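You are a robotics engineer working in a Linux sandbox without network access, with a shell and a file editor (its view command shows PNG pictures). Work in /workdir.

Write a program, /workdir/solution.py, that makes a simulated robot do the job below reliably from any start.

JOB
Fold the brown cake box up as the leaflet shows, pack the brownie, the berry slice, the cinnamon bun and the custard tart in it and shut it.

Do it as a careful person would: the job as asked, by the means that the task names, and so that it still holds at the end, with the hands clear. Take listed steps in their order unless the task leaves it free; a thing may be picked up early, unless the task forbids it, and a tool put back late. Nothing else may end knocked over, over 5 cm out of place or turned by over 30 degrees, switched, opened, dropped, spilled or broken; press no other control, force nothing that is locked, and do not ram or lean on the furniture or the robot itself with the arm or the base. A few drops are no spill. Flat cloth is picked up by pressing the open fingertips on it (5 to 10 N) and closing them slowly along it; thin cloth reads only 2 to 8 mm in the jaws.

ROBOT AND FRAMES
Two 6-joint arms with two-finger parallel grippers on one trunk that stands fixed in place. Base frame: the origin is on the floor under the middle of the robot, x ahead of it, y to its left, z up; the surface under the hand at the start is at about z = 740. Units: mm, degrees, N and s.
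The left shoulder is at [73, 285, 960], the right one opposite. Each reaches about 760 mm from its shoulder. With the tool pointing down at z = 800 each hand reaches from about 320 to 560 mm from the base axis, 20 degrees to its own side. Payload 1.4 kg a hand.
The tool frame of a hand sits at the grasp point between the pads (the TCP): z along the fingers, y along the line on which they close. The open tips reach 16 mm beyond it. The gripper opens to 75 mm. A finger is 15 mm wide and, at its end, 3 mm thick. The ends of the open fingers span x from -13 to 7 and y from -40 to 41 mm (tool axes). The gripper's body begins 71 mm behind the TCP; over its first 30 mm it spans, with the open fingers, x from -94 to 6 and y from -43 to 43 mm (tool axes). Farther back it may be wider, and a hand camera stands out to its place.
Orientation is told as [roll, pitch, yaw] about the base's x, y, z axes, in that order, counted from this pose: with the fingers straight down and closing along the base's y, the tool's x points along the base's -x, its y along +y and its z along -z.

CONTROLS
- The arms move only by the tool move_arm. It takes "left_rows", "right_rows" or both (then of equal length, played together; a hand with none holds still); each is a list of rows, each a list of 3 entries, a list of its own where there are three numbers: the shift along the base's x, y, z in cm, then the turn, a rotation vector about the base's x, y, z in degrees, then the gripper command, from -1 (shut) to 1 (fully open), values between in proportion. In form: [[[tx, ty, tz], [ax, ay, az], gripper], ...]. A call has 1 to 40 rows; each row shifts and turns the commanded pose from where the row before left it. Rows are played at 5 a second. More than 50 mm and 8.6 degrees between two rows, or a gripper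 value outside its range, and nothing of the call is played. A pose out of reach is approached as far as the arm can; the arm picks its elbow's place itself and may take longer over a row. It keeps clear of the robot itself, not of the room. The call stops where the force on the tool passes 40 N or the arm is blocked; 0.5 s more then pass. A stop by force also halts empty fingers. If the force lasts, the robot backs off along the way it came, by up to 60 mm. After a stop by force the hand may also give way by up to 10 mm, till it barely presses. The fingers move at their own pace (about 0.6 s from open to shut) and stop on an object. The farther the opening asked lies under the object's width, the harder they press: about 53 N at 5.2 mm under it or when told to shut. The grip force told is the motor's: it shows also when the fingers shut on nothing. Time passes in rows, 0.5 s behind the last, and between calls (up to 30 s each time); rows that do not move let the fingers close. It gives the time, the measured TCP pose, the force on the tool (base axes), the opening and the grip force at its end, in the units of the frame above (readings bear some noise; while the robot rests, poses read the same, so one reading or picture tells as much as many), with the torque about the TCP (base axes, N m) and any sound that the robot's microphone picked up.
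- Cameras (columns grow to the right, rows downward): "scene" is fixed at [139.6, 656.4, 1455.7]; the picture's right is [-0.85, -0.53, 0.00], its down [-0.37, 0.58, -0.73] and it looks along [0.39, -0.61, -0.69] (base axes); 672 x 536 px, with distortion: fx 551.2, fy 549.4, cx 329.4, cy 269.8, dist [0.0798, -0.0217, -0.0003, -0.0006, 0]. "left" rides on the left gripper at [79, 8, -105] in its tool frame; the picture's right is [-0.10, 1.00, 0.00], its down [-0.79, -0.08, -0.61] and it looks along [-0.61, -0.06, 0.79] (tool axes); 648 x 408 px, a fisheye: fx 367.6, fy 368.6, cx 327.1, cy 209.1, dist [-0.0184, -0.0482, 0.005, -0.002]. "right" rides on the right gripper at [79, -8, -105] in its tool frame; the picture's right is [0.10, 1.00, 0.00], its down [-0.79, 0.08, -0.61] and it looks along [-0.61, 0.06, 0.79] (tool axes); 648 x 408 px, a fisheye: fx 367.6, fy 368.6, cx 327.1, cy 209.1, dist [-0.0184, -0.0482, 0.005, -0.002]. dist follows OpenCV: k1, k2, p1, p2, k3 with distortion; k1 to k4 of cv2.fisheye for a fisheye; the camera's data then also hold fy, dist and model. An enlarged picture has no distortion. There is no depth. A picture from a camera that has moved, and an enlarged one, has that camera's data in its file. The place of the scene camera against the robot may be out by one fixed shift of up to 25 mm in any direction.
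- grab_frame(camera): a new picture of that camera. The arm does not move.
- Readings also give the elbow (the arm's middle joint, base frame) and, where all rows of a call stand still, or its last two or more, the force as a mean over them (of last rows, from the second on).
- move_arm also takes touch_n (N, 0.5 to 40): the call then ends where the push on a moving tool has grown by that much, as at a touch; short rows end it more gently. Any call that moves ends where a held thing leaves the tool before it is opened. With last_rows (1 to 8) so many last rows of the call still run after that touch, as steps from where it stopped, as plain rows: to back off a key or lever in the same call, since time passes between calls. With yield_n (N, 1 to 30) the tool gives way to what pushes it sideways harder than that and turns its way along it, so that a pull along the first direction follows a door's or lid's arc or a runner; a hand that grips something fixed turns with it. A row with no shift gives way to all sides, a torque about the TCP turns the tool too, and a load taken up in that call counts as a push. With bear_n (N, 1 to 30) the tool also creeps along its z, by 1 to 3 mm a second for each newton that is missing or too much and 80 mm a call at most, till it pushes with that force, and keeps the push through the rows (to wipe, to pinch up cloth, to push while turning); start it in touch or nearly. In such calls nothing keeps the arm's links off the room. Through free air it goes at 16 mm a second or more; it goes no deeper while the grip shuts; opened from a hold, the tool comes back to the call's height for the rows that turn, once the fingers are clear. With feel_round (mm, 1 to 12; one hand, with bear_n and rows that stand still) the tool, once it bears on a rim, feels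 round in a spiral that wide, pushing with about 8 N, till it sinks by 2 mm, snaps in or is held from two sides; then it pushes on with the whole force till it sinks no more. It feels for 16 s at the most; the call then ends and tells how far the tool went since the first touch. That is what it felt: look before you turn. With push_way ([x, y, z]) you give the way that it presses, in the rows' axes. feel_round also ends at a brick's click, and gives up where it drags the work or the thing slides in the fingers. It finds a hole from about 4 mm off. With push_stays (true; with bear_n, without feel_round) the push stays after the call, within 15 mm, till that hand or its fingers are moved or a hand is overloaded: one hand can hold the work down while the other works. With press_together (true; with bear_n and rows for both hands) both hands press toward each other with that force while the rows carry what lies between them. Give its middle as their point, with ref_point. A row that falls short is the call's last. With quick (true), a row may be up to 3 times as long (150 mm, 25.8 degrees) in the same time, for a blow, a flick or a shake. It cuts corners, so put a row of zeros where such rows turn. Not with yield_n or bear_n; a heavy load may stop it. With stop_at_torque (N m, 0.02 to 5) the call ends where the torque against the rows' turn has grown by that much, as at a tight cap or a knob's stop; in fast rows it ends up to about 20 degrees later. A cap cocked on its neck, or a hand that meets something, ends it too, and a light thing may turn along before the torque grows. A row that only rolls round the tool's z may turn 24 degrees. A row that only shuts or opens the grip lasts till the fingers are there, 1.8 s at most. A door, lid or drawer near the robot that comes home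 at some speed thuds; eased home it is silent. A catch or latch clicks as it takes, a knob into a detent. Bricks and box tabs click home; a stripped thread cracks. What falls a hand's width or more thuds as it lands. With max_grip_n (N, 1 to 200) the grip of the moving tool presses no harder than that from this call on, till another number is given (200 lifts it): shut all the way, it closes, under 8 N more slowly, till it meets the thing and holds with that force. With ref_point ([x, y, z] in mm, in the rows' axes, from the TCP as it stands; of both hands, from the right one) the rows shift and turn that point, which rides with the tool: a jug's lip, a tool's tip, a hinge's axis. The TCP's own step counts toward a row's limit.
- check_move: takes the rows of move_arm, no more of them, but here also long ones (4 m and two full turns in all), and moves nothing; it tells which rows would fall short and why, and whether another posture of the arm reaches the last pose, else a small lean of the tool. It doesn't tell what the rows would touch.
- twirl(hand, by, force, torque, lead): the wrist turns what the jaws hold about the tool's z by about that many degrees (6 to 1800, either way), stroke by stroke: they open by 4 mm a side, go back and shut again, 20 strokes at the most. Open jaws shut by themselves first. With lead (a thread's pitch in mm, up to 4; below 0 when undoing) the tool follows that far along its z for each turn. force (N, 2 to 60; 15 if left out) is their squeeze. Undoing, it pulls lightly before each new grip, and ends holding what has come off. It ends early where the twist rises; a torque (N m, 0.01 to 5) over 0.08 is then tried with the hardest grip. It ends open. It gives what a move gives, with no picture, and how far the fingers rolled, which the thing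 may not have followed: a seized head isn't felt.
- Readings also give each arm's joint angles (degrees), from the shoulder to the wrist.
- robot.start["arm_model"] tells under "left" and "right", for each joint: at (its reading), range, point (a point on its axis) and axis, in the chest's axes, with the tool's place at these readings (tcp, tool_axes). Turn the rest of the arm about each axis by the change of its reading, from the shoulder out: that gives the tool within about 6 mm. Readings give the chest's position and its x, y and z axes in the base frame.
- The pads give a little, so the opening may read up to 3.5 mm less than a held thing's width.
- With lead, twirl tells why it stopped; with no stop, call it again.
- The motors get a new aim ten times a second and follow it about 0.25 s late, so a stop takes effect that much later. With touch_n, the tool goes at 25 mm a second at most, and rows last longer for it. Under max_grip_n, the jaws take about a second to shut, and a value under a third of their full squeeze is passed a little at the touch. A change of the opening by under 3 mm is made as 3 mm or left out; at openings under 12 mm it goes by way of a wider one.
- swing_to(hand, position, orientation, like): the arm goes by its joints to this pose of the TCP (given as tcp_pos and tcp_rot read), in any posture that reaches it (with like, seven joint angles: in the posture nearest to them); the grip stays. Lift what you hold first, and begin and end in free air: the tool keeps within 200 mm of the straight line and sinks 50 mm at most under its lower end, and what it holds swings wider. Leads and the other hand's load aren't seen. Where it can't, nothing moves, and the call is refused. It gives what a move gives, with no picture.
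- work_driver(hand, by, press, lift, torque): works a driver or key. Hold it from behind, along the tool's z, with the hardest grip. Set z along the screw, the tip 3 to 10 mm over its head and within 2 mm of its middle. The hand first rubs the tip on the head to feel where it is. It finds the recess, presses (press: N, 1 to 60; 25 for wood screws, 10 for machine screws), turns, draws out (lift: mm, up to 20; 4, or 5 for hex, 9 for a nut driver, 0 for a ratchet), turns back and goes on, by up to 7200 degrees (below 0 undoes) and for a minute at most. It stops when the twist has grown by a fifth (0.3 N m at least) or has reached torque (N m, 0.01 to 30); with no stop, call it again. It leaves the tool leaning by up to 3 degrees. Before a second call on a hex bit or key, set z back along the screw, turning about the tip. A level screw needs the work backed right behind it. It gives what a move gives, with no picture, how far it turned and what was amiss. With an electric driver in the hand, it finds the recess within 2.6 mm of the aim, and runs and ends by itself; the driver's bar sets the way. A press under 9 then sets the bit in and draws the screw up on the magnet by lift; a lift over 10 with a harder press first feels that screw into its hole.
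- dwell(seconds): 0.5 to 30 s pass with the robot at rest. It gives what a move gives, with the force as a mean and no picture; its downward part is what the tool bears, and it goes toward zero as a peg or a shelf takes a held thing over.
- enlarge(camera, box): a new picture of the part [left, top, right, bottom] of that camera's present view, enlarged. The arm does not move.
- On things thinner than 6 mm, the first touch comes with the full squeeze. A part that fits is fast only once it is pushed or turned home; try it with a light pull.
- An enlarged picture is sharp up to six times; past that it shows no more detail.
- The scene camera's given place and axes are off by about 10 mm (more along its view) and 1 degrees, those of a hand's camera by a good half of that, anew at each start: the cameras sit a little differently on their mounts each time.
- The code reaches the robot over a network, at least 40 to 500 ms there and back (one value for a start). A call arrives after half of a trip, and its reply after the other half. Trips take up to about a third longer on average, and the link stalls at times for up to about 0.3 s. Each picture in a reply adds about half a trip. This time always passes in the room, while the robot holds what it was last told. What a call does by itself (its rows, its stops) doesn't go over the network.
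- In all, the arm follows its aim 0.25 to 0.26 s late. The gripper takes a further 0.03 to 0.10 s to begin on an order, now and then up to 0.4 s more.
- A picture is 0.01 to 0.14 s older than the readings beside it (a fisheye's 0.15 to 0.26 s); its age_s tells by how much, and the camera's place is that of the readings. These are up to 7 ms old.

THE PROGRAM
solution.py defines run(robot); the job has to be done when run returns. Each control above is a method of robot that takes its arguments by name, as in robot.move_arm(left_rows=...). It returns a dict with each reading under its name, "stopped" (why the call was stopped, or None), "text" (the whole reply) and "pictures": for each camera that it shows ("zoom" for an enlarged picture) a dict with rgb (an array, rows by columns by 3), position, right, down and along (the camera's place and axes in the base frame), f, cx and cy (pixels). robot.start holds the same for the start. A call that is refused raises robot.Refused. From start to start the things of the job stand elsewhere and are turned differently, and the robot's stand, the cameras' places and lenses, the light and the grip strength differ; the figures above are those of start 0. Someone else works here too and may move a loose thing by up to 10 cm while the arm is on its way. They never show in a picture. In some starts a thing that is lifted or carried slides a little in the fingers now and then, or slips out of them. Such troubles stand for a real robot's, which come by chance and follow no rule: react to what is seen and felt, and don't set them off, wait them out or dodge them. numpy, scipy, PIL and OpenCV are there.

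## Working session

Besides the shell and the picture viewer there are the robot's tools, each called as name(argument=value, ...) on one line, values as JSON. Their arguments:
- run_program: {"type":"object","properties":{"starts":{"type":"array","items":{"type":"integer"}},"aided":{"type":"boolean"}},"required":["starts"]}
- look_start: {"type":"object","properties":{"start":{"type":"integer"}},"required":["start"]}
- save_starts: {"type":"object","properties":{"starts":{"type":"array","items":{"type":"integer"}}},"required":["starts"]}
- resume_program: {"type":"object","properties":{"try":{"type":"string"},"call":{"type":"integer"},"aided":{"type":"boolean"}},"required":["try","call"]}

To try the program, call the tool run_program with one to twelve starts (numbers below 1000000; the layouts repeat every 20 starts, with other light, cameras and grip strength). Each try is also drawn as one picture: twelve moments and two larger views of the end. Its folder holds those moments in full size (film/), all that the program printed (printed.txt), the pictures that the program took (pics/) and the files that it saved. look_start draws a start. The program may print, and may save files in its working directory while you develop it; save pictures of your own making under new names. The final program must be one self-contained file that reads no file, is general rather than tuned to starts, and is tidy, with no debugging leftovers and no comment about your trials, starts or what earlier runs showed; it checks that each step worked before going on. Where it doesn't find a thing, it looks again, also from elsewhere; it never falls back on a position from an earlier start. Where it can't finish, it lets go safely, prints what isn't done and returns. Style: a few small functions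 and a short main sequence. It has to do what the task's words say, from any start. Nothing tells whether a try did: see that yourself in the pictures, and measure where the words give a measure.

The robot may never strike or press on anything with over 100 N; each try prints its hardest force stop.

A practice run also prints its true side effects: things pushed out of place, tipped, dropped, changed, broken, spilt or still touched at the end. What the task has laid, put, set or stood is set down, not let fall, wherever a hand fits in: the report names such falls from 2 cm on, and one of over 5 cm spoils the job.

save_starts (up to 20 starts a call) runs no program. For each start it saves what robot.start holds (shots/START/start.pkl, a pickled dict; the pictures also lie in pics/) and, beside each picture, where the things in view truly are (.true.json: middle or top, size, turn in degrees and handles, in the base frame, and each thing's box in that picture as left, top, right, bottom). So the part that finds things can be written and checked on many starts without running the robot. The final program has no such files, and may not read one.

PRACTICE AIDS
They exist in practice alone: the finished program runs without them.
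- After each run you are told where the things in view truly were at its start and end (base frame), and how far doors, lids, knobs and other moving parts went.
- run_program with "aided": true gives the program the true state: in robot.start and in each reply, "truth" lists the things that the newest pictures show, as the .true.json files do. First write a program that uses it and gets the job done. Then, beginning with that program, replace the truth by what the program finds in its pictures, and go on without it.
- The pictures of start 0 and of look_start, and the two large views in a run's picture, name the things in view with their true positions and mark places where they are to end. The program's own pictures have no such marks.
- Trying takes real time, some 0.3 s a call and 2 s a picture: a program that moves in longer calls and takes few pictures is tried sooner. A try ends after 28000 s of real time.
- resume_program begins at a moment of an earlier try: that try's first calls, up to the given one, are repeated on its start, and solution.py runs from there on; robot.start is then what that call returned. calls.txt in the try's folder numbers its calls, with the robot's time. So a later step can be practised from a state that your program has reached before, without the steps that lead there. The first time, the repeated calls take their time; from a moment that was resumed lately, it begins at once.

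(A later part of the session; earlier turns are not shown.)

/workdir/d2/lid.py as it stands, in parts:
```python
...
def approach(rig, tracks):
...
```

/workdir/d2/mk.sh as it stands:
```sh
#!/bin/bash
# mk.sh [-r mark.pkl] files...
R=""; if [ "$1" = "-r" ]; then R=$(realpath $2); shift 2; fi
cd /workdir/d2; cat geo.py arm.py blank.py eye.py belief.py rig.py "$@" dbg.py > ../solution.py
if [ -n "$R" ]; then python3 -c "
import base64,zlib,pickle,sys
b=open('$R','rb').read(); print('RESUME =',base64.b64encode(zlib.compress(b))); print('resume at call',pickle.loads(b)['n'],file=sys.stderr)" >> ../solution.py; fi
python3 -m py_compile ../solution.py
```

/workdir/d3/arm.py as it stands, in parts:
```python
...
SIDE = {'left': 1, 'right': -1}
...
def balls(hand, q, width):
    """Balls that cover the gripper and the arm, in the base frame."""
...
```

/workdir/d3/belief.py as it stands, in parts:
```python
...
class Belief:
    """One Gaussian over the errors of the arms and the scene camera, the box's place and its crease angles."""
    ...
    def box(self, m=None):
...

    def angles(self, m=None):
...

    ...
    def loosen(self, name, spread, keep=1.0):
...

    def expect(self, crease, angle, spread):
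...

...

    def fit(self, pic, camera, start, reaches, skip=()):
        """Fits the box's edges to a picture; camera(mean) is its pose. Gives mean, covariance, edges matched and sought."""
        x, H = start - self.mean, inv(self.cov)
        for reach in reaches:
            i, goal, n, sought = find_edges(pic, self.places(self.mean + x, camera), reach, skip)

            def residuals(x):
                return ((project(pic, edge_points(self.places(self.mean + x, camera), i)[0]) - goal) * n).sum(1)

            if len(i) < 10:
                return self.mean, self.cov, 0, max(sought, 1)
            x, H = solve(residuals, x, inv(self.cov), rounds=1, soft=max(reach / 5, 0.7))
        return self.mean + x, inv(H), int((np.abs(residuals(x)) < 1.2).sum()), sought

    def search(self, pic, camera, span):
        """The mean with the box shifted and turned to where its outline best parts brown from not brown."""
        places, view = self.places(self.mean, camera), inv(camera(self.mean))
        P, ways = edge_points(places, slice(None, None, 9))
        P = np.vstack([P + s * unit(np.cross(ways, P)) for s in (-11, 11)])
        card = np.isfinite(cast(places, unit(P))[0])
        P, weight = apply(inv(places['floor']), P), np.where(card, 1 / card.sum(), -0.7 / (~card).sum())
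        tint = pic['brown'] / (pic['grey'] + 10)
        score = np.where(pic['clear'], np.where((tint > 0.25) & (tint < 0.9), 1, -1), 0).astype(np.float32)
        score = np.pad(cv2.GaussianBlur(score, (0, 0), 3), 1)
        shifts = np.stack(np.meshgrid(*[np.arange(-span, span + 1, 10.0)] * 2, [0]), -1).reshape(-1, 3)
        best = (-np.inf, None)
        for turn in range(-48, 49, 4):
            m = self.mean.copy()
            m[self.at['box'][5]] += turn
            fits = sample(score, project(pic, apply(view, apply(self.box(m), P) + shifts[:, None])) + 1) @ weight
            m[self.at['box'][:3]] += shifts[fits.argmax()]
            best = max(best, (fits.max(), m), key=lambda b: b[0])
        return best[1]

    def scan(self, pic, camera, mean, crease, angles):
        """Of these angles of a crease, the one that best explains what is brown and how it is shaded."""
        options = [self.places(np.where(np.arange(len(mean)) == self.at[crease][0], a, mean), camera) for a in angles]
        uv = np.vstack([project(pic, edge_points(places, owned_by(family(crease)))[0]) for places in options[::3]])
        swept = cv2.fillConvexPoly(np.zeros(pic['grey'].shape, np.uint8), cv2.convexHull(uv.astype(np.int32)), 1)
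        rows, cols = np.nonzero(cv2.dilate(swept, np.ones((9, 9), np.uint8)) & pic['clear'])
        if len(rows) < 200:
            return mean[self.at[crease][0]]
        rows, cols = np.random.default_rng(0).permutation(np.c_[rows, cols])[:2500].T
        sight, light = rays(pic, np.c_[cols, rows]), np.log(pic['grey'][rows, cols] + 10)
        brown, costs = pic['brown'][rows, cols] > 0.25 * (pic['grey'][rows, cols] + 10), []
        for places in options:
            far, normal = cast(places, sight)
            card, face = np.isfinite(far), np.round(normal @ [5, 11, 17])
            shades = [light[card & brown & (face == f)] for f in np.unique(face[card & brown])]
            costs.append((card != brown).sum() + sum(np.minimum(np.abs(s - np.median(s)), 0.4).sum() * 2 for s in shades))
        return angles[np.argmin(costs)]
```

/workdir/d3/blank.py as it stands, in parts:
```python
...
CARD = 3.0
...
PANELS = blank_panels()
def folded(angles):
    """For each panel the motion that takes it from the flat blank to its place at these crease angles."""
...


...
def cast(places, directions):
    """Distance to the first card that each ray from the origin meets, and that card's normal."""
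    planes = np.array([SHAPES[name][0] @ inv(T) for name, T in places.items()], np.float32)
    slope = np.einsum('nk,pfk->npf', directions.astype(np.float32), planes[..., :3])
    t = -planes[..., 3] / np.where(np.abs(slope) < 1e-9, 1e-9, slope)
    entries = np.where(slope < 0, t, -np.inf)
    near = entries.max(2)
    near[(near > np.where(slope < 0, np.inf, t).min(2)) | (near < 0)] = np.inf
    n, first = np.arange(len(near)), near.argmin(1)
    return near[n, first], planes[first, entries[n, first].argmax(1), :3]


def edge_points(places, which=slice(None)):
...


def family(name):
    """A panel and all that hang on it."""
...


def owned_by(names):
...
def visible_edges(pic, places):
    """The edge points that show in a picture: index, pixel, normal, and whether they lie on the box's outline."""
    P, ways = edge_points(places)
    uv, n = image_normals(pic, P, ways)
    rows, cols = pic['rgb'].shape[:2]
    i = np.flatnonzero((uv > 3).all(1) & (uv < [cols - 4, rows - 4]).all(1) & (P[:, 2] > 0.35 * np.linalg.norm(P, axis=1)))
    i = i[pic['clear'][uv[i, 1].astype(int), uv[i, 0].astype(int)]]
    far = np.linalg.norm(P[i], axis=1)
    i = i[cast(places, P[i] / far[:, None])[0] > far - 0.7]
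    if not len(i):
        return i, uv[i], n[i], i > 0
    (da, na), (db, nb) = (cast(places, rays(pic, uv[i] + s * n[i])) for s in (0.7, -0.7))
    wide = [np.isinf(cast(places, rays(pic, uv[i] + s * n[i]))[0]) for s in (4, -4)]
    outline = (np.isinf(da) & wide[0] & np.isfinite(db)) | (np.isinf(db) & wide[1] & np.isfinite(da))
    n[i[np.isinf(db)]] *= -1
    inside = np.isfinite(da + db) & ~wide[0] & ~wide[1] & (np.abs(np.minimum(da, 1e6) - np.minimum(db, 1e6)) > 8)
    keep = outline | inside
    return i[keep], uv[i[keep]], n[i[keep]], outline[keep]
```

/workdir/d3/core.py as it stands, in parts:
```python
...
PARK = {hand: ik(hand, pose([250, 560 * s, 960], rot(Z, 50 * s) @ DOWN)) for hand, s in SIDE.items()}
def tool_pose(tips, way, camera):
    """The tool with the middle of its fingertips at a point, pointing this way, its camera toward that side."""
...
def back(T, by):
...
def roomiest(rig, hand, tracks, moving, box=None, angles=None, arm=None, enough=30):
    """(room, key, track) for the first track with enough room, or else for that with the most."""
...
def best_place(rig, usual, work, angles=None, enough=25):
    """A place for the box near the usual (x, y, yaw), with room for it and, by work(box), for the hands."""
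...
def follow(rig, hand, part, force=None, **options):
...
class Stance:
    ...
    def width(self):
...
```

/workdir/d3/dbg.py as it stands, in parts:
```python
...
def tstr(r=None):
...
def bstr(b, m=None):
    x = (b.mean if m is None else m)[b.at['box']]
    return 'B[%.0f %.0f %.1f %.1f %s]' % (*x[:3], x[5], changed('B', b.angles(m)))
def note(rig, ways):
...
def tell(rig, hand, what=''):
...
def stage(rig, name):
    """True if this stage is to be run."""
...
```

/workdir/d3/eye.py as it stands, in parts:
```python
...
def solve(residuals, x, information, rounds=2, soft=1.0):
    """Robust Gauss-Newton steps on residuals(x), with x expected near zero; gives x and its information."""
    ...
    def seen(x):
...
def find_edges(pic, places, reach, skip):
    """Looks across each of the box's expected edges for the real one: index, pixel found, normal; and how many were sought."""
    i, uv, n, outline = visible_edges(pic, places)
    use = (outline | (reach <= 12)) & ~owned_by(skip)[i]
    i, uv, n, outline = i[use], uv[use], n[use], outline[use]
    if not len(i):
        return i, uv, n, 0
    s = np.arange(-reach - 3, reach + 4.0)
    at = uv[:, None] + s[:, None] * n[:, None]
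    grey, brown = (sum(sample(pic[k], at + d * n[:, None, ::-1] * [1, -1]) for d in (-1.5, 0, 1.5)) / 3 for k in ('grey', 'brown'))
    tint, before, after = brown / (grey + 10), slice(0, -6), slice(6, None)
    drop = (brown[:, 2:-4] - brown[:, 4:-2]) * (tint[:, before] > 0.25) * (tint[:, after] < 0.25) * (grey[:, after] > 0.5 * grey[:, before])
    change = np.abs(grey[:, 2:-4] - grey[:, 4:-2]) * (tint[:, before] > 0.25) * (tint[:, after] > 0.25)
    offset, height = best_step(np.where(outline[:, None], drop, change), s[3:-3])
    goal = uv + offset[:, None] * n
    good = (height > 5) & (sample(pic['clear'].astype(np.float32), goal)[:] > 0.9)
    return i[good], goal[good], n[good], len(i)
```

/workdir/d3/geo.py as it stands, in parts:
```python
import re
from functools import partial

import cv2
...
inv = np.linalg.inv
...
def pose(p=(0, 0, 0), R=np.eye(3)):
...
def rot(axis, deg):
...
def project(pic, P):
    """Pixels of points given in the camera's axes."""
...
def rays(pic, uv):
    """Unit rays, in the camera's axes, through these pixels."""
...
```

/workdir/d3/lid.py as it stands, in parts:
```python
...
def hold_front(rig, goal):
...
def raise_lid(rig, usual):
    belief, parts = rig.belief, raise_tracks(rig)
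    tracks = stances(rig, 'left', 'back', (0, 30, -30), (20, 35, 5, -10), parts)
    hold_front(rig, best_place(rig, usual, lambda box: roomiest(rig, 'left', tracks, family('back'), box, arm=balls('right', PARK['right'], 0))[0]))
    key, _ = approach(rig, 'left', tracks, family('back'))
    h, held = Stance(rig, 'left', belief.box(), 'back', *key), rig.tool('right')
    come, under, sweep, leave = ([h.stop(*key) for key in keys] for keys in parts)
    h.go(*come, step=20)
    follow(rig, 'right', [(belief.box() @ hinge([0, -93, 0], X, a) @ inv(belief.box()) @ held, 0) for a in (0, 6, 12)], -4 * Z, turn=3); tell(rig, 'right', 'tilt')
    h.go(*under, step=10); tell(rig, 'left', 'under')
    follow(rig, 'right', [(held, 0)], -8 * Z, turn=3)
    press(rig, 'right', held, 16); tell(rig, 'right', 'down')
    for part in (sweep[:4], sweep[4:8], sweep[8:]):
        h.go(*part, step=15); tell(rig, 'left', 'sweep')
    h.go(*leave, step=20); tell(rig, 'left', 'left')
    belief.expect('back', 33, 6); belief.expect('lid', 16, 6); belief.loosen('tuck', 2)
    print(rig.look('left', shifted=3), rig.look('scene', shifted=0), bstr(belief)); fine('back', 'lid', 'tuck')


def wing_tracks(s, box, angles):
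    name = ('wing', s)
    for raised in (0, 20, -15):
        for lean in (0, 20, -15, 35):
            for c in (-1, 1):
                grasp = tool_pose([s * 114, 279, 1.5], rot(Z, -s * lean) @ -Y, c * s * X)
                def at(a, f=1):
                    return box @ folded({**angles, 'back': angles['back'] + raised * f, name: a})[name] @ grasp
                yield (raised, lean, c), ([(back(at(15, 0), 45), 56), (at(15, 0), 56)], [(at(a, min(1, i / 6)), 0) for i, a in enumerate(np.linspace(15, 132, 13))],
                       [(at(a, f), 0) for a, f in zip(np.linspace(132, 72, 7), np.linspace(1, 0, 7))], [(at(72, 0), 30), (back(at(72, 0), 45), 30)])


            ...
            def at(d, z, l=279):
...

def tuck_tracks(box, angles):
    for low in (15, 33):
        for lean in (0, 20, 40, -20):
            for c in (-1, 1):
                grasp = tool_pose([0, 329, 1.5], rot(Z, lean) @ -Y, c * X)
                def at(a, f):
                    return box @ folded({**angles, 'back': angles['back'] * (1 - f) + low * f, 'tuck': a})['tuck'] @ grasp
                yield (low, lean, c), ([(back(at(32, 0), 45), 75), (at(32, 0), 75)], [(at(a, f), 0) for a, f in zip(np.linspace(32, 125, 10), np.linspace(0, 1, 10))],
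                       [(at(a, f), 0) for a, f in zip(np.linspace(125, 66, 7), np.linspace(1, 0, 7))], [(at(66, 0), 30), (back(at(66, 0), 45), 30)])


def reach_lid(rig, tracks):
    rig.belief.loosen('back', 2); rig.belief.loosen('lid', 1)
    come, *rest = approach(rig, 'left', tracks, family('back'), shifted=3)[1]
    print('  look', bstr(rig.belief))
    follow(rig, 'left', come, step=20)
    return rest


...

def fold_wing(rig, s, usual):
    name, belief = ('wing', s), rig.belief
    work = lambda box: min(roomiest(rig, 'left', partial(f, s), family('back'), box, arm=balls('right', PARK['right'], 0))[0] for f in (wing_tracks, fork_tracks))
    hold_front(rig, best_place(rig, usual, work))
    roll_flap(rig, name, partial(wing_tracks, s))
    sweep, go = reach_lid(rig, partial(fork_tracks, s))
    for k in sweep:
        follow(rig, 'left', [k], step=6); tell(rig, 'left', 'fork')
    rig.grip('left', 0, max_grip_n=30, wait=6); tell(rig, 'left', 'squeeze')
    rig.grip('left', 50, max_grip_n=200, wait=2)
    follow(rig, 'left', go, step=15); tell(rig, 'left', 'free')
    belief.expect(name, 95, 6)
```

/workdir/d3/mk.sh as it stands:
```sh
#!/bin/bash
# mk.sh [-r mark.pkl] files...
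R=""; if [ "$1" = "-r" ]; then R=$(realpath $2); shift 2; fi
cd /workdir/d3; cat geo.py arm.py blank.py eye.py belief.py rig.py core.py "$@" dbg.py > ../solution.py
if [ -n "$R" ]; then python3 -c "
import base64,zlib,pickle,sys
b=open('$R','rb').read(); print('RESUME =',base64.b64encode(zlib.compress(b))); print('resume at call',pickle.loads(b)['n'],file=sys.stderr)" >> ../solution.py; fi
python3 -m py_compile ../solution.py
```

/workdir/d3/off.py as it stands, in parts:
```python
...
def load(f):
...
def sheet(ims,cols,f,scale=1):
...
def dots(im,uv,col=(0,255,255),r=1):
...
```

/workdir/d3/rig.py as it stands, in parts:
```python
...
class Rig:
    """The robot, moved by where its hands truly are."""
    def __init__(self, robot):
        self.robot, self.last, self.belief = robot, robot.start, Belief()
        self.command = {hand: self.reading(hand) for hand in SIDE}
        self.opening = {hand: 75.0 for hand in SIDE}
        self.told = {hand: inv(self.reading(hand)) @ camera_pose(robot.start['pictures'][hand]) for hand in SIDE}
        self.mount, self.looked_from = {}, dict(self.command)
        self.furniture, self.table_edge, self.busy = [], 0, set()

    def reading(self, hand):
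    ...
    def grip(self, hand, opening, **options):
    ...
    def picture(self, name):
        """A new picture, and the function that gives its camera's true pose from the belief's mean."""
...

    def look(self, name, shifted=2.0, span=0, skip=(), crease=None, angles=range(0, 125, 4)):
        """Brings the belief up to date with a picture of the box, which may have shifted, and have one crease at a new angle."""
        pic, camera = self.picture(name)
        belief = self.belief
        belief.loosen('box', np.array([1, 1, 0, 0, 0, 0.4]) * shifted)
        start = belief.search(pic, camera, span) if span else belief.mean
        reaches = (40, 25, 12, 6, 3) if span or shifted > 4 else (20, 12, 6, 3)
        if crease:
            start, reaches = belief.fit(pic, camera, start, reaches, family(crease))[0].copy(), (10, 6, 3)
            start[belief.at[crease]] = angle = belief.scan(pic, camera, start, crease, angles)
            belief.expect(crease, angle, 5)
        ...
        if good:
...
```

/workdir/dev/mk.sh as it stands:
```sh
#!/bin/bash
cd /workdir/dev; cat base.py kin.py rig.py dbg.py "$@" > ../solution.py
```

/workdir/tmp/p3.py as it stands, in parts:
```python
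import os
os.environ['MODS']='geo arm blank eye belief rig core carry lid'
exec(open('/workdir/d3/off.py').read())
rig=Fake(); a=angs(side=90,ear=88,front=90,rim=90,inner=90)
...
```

View /workdir/runs/060_start30/film.png

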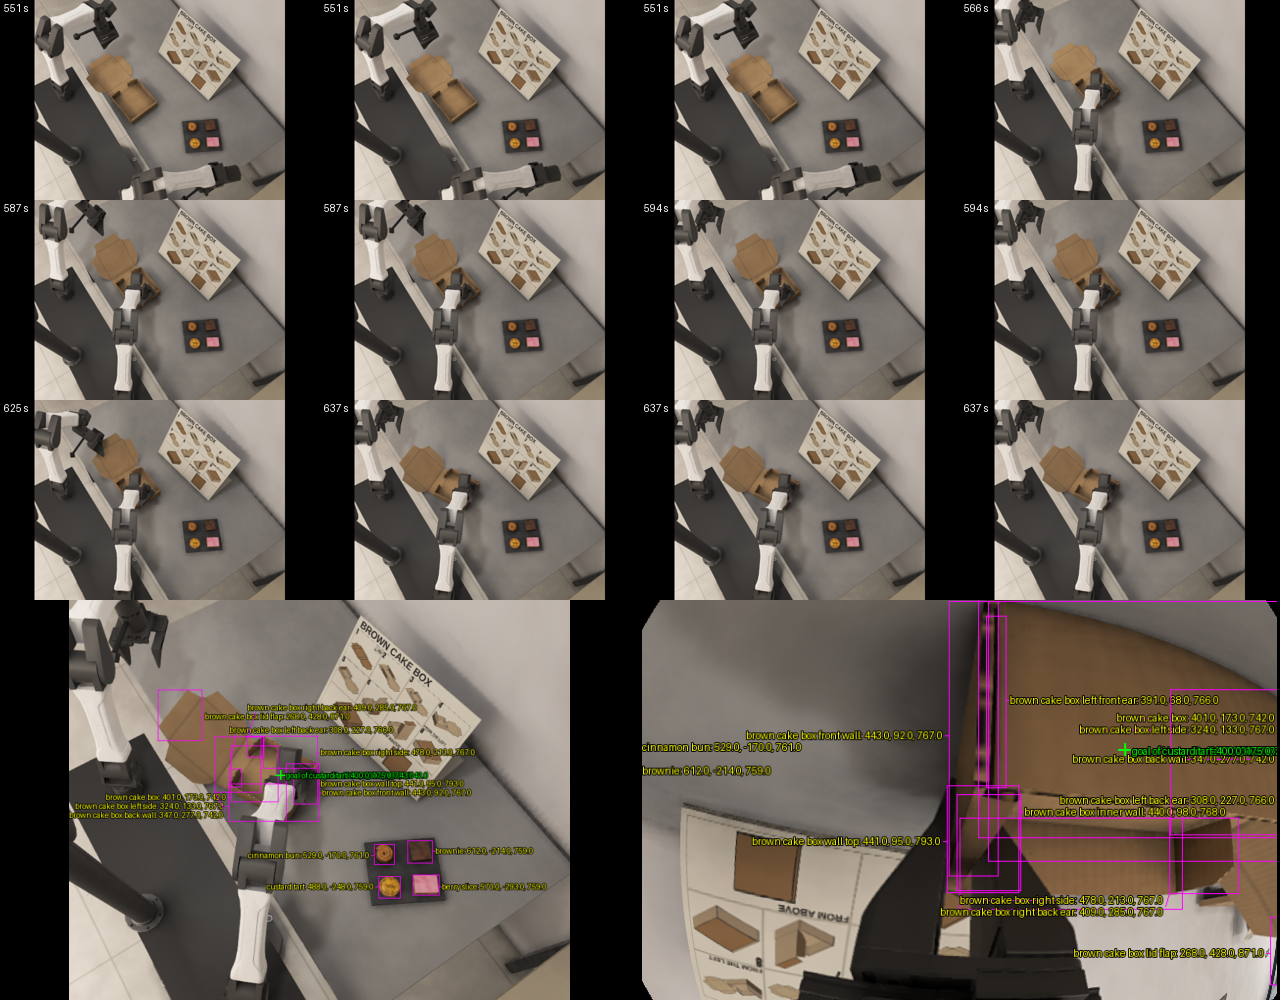

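View /workdir/tmp/leaf1.png

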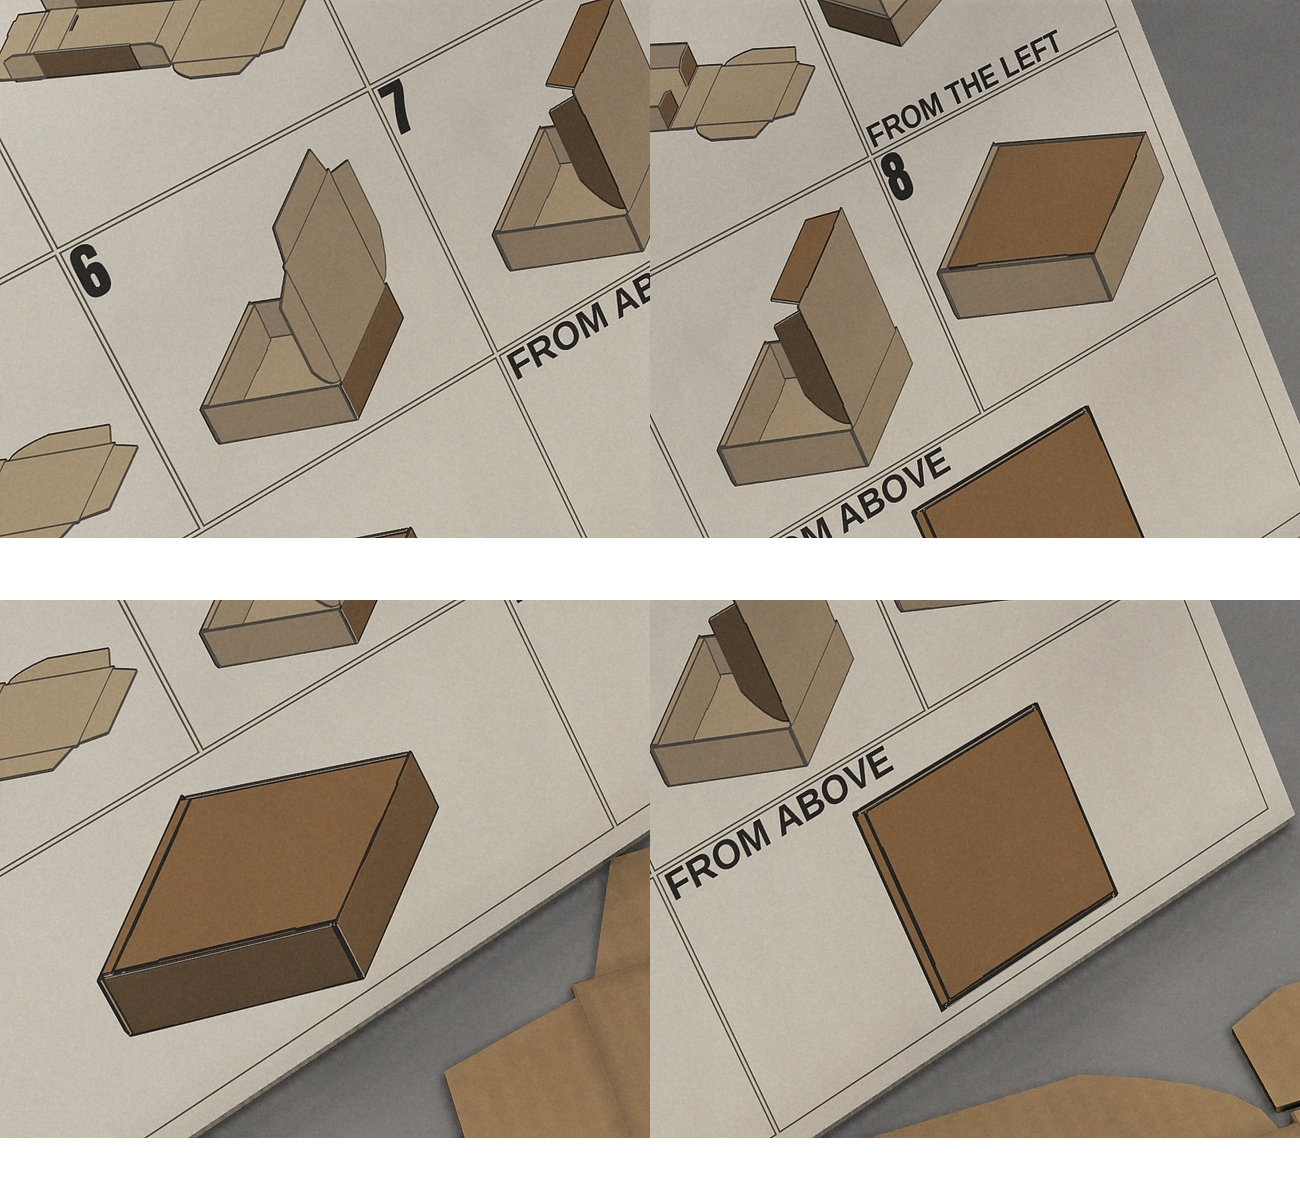

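View /workdir/tmp/leaf0.png

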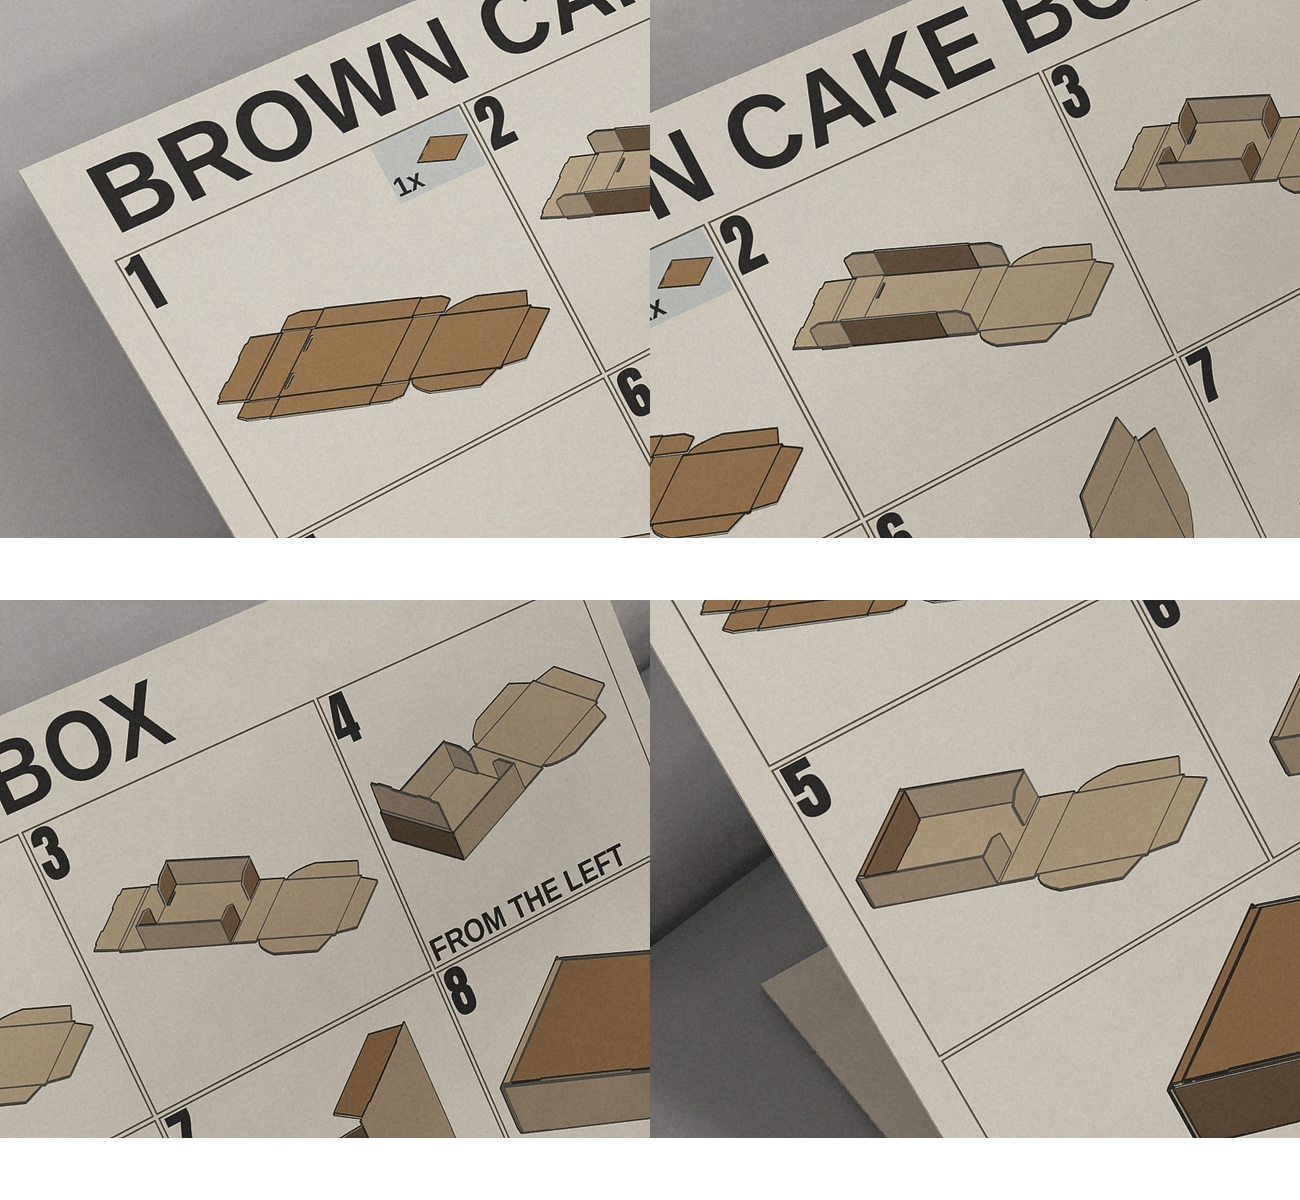

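```bash
cd /workdir/d3; python3 - <<'E'
import re
s=open('belief.py').read()
a=s.index("    def fit(self, pic")
b=s.index("    def search(self")
s=s[:a]+'''    def fit(self, pic, camera, start, reaches, skip=()):
        """Fits the box's edges to a picture; camera(mean) is its pose. Gives mean, covariance, and the edges matched and sought."""
        x, H = start - self.mean, inv(self.cov)
        for reach in reaches:
            i, goal, n, sought = find_edges(pic, self.places(self.mean + x, camera), reach, skip)

            def residuals(x):
                return ((project(pic, edge_points(self.places(self.mean + x, camera), i)[0]) - goal) * n).sum(1)

            if len(i) < 10:
                return self.mean, self.cov, i[:0], sought
            x, H = solve(residuals, x, inv(self.cov), rounds=1, soft=max(reach / 5, 0.7))
        return self.mean + x, inv(H), i[np.abs(residuals(x)) < 1.2], sought

'''+s[b:]
a=s.index("    def scan(self")
s=s[:a]+'''    def scan(self, pic, camera, mean, ranges):
        """The mean with, of these angles for some creases, those that best explain what is brown and how it is shaded."""
        means = np.tile(mean, (np.prod([len(r) for r in ranges.values()]), 1))
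        means[:, [self.at[crease][0] for crease in ranges]] = list(product(*ranges.values()))
        options, moving = [self.places(m, camera) for m in means], owned_by([n for crease in ranges for n in family(crease)])
        uv = np.vstack([project(pic, edge_points(places, moving)[0][::3]) for places in options])
        swept = cv2.fillConvexPoly(np.zeros(pic['grey'].shape, np.uint8), cv2.convexHull(uv.astype(np.int32)), 1)
        rows, cols = np.nonzero(cv2.dilate(swept, np.ones((9, 9), np.uint8)) & pic['clear'])
        if len(rows) < 200:
            return mean
        rows, cols = np.random.default_rng(0).permutation(np.c_[rows, cols])[:2500].T
        sight, light = rays(pic, np.c_[cols, rows]), np.log(pic['grey'][rows, cols] + 10)
        brown, costs = pic['brown'][rows, cols] > 0.25 * (pic['grey'][rows, cols] + 10), []
        for places in options:
            far, face = cast(places, sight)
            card = np.isfinite(far)
            shades = [light[card & brown & (face == f)] for f in np.unique(face[card & brown])]
            costs.append((card != brown).sum() + sum(np.minimum(np.abs(s - np.median(s)), 0.4).sum() * 2 for s in shades))
        return means[np.argmin(costs)]
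'''
open('belief.py','w').write(s)
s=open('blank.py').read()
s=s.replace('''and that card's normal."""''','''and a number for the face met."""''')
s=s.replace("return near[n, first], planes[first, entries[n, first].argmax(1), :3]","return near[n, first], np.round(planes[first, entries[n, first].argmax(1), :3] @ [5, 11, 17])")
s=s.replace("(da, na), (db, nb) = (cast(places, rays(pic, uv[i] + s * n[i])) for s in (0.7, -0.7))","da, db = (cast(places, rays(pic, uv[i] + s * n[i]))[0] for s in (0.7, -0.7))")
open('blank.py','w').write(s)
s=open('eye.py').read()
s=s.replace("index, pixel found, normal; and how many were sought","index, pixel found, normal; and those sought").replace("return i, uv, n, 0","return i, uv, n, i").replace("return i[good], goal[good], n[good], len(i)","return i[good], goal[good], n[good], i")
open('eye.py','w').write(s)
s=open('geo.py').read()
s=s.replace("from functools import partial\n","from copy import deepcopy\nfrom functools import partial\nfrom itertools import product\n")
open('geo.py','w').write(s)
s=open('rig.py').read()
a=s.index("    def look(self")
s=s[:a]+'''    def look(self, name, shifted=2.0, skip=(), scan={}, spans=(0, 130)):
        """Brings the belief up to date with a picture of the box, which may have shifted and have some creases at new angles.
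        True if the box was found and those creases' panels were seen."""
        pic, camera = self.picture(name)
        self.belief.loosen('box', np.array([1, 1, 0, 0, 0, 0.4]) * shifted)
        unsure = [n for crease in scan for n in family(crease)]
        for span in spans:
            belief = deepcopy(self.belief)
            belief.loosen('box', np.array([1, 1, 0, 0, 0, 0.2]) * span)
            start = belief.search(pic, camera, span) if span else belief.mean
            mean, cov, matched, sought = belief.fit(pic, camera, start, (40, 25, 12, 6, 3) if span or shifted > 4 else (20, 12, 6, 3), [*skip, *unsure])
            if scan:
                start = belief.scan(pic, camera, mean, scan)
                for crease in scan:
                    belief.expect(crease, start[belief.at[crease][0]], 8)
                mean, cov, matched, sought = belief.fit(pic, camera, start, (20, 10, 6, 3) if len(scan) > 1 else (10, 6, 3), skip)
            noted(self, name, pic, camera, mean, len(matched), len(sought))  # DEBUG
            if len(matched) > max(25, 0.5 * len(sought)):
                belief.mean, belief.cov = mean, cov
                self.belief.__dict__.update(belief.__dict__)
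                shows = owned_by(unsure)
                return not scan or shows[matched].sum() > max(5, 0.4 * shows[sought].sum())
        return False
'''
open('rig.py','w').write(s)
E
cat > /workdir/tmp/r1.py <<'E'
import os; os.environ['MODS']='geo arm blank eye belief rig core'
exec(open('/workdir/d3/off.py').read())
def replay(e):
    """a rig that gives this logged picture"""
    rig=Rig.__new__(Rig); rig.belief=Belief(); rig.belief.mean=e['mean'].copy(); rig.belief.cov=e['cov'].copy()
    rig.last={**e['r']}; rig.mount=e['mount']; rig.told=e['told']; rig.looked_from={h:rig.reading(h) for h in SIDE}
    class R:
        def grab_frame(s,camera): return {'pictures':{camera:dict(e['pic'])}}
    rig.robot=R(); return rig
OUT=[]
def noted(rig,name,pic,camera,mean,matched,sought):
    im=pic['rgb'].copy(); i,uv,n,o=visible_edges(pic,rig.belief.places(mean,camera))
    dots(im,uv[o]); dots(im,uv[~o],(255,0,0)); OUT.append(im); rig.score=(matched,sought)
def true(e,k): return e['true'].get(k,{}).get('now',np.nan)
E
cat > /workdir/tmp/r2.py <<'E'
exec(open('/workdir/tmp/r1.py').read())
L=pickle.load(open('/workdir/runs/060_start30/log.pkl','rb'))
for k,e in enumerate(L):
    if 'pic' in e and k>=19:
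        rig=replay(e); t=time.time()
        ok=rig.look(e['cam'],scan={'back':range(0,61,10),'lid':range(0,61,10)})
        a=rig.belief.angles(); print(k,e['cam'],ok,rig.score,'%.1f %.1f'%(a['back'],a['lid']),true(e,'back'),true(e,'lid'),'%.1fs'%(time.time()-t))
sheet(OUT,3,'/workdir/tmp/a.png',0.7)
E
cd /workdir; python3 tmp/r2.py
```

```text
19 left True (102, 123) 3.2 41.9 -0.0 45.0 0.7s
20 scene True (279, 366) 0.1 44.0 -0.0 45.0 0.8s
24 scene True (228, 361) 1.5 42.6 -0.0 45.0 2.2s
26 left True (164, 191) 1.6 42.7 -0.0 44.2 0.7s
34 left True (145, 228) 1.8 42.2 -0.0 44.2 0.7s
46 scene True (214, 365) 1.6 39.4 -0.0 42.5 0.8s
```

View /workdir/tmp/a.png

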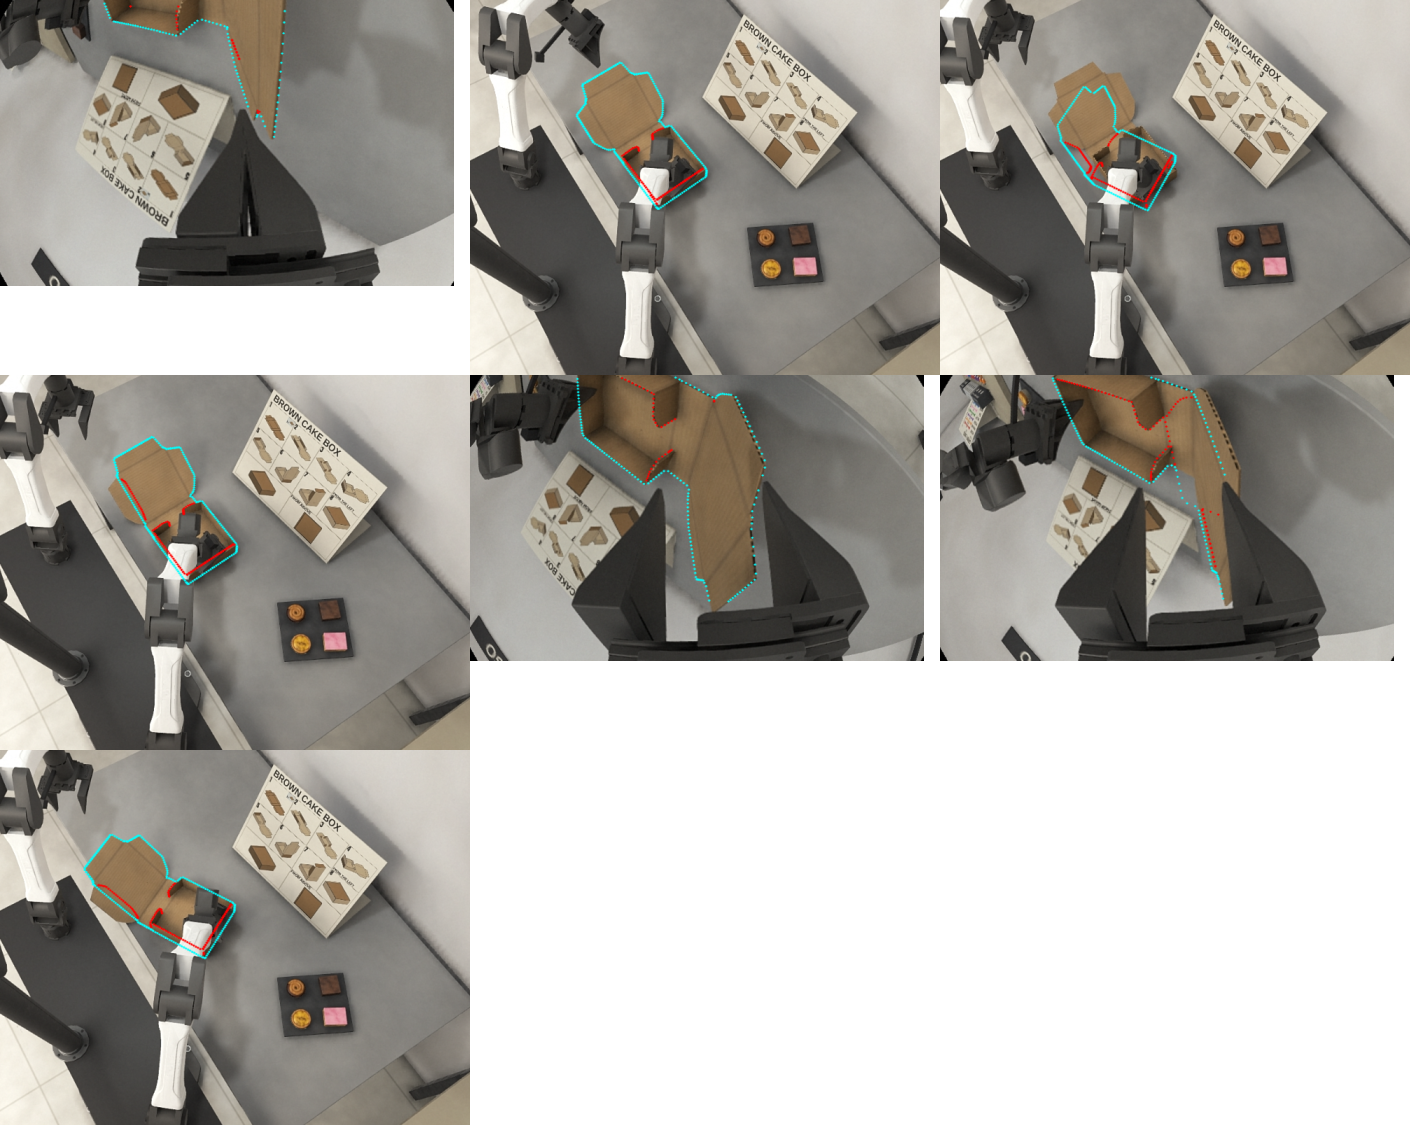

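```bash
cd /workdir/d3; cat > flaps.py <<'E'


# ---------------------------------------------------------------- ears and wings

def flap_pose(name, r, z, lean, c):
    """The tool's pose on the flat blank, pointing along a flap's crease, r out from it and z inward of the card."""
    _, at, axis, _ = PANELS[name]
    way, station = (-name[1] * X, 120) if name[0] == 'ear' else (-Y, 279)
    out = np.cross(Z, axis)
    return tool_pose([*at, CARD / 2] - station * way + r * out + z * Z, rot(np.cross(way, out), lean) @ way, c * out)


def roll_tracks(name, most, box, angles):
    """Pinches a flap, turns it about its crease and back to where it will rest, and lets go."""
    carrier, radius, now = (('side', name[1]), 40, angles[name]) if name[0] == 'ear' else ('back', 32, angles[name] + 12)
    for raised in (0, 20, -15) if carrier == 'back' else (0, -8):
        for lean in (0, -20, 15, -35):
            for c in (-1, 1):
                def at(a, f=1):
                    return box @ folded({**angles, carrier: angles[carrier] + raised * f, name: a})[name] @ flap_pose(name, radius, 0, lean, c)

                rest = 0.6 * most - 6
                yield (raised, lean, c), ([(back(at(now, 0), 50), 56), (at(now, 0), 56)],
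                                          [(at(a, min(1, i / 6)), 0) for i, a in enumerate(np.linspace(now, most, 13))],
                                          [(at(a, f), 0) for a, f in zip(np.linspace(most, rest, 7), np.linspace(1, 0, 7))],
                                          [(at(rest, 0), 28), (back(at(rest, 0), 50), 28)])


def fork_tracks(name, box, angles):
    """Straddles the panel that bears a flap, and sweeps the flap down on it."""
    parent = box @ folded(angles)[PANELS[name][0]]
    for lean in (0, -25, 25):
        for c in (-1, 1):
            def at(r, z, width, out=0):
                return back(parent @ flap_pose(name, r, z, lean, c), out), width

            yield (lean, c), ([at(50, 6, 44, 45), at(50, 6, 44)], [at(20, 6, 44), at(0, 6, 44), at(-15, 4, 36), at(-25, 3, 26)],
                              [at(-25, 3, 50), at(10, 6, 50), at(40, 6, 50), at(40, 6, 50, 45)])


def pinch(rig, hand, force=200):
    rig.grip(hand, 0, max_grip_n=force, wait=3 if force > 100 else 8); tell(rig, hand, 'pinch')
    return rig.width(hand) > 1.2


def reach_flap(rig, name, tracks):
    moving = family('back' if name in family('back') else PANELS[name][0])
    for crease in moving[:2] if name in family('back') else moving[:1]:
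        rig.belief.loosen(crease, 2)
    come, *rest = approach(rig, 'left', tracks, moving, shifted=3)[1]
    print('  look', bstr(rig.belief))
    follow(rig, 'left', come, step=20)
    return rest


def roll_flap(rig, name, tracks, force=0):
    turn, unturn, go = reach_flap(rig, name, tracks)
    if pinch(rig, 'left'):
        follow(rig, 'left', turn, -force * Z, step=12, turn=6); tell(rig, 'left', 'most')
        follow(rig, 'left', unturn, step=12)
    else:
        go = [(turn[0][0], 56), (back(turn[0][0], 50), 56)]
    rig.grip('left', go[0][1], wait=2)
    follow(rig, 'left', go, step=20)
    print('  rolled', rig.look('left', shifted=3, scan={name: range(0, 110, 5)}), bstr(rig.belief), tstr())


def squeeze_flap(rig, name):
    sweep, go = reach_flap(rig, name, partial(fork_tracks, name))
    follow(rig, 'left', sweep, step=8); tell(rig, 'left', 'fork')
    pinch(rig, 'left', 30)
    rig.grip('left', 50, max_grip_n=200, wait=2)
    follow(rig, 'left', go, step=15)
    print('  squeezed', rig.look('left', shifted=3, scan={name: range(60, 120, 4)}), bstr(rig.belief), tstr())
E
python3 - <<'E'
s=open('lid.py').read()
a=s.index("def wing_tracks"); b=s.index("def tuck_tracks"); c=s.index("def reach_lid")
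s=s[:a]+s[b:c]+'''def fold_wing(rig, s, usual):
    name = ('wing', s)
    tracks = partial(roll_tracks, name, 132), partial(fork_tracks, name)
    hold_front(rig, best_place(rig, usual, lambda box: min(roomiest(rig, 'left', t, family('back'), box, arm=balls('right', PARK['right'], 0))[0] for t in tracks)))
    roll_flap(rig, name, tracks[0])
    squeeze_flap(rig, name)
'''
s=s.replace('''    belief.expect('back', 33, 6); belief.expect('lid', 16, 6); belief.loosen('tuck', 2)
    print(rig.look('left', shifted=3), rig.look('scene', shifted=0), bstr(belief))''','''    belief.loosen('tuck', 2)
    print(rig.look('scene', scan={'back': range(0, 61, 10), 'lid': range(0, 61, 10)}), rig.look('left', shifted=0), bstr(belief))''')
open('lid.py','w').write(s)
E
cat > e1.py <<'E'


def trial(rig):
    if stage(rig, 'h'):
        hold_front(rig, pose([390, 170, rig.belief.box()[2, 3]], rot(Z, 5)))
        for s in (1, -1):
            squeeze_flap(rig, ('ear', s, 1))
    if stage(rig, 'i'):
        raise_lid(rig, (390, 170, 5))
    if stage(rig, 'j'):
        fold_wing(rig, -1, (390, 170, 3))
    if stage(rig, 'k'):
        fold_wing(rig, 1, (390, 160, 30))
    if stage(rig, 'l'):
        hold_front(rig, best_place(rig, (400, 160, 20), lambda box: roomiest(rig, 'left', tuck_tracks, family('back'), box, arm=balls('right', PARK['right'], 0))[0]))
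        roll_flap(rig, 'tuck', tuck_tracks)
    if stage(rig, 'm'): pass
E
cd ..; d3/mk.sh -r runs/055_start30/mark_h.pkl carry.py flaps.py lid.py e1.py
```

```text
resume at call 330
```

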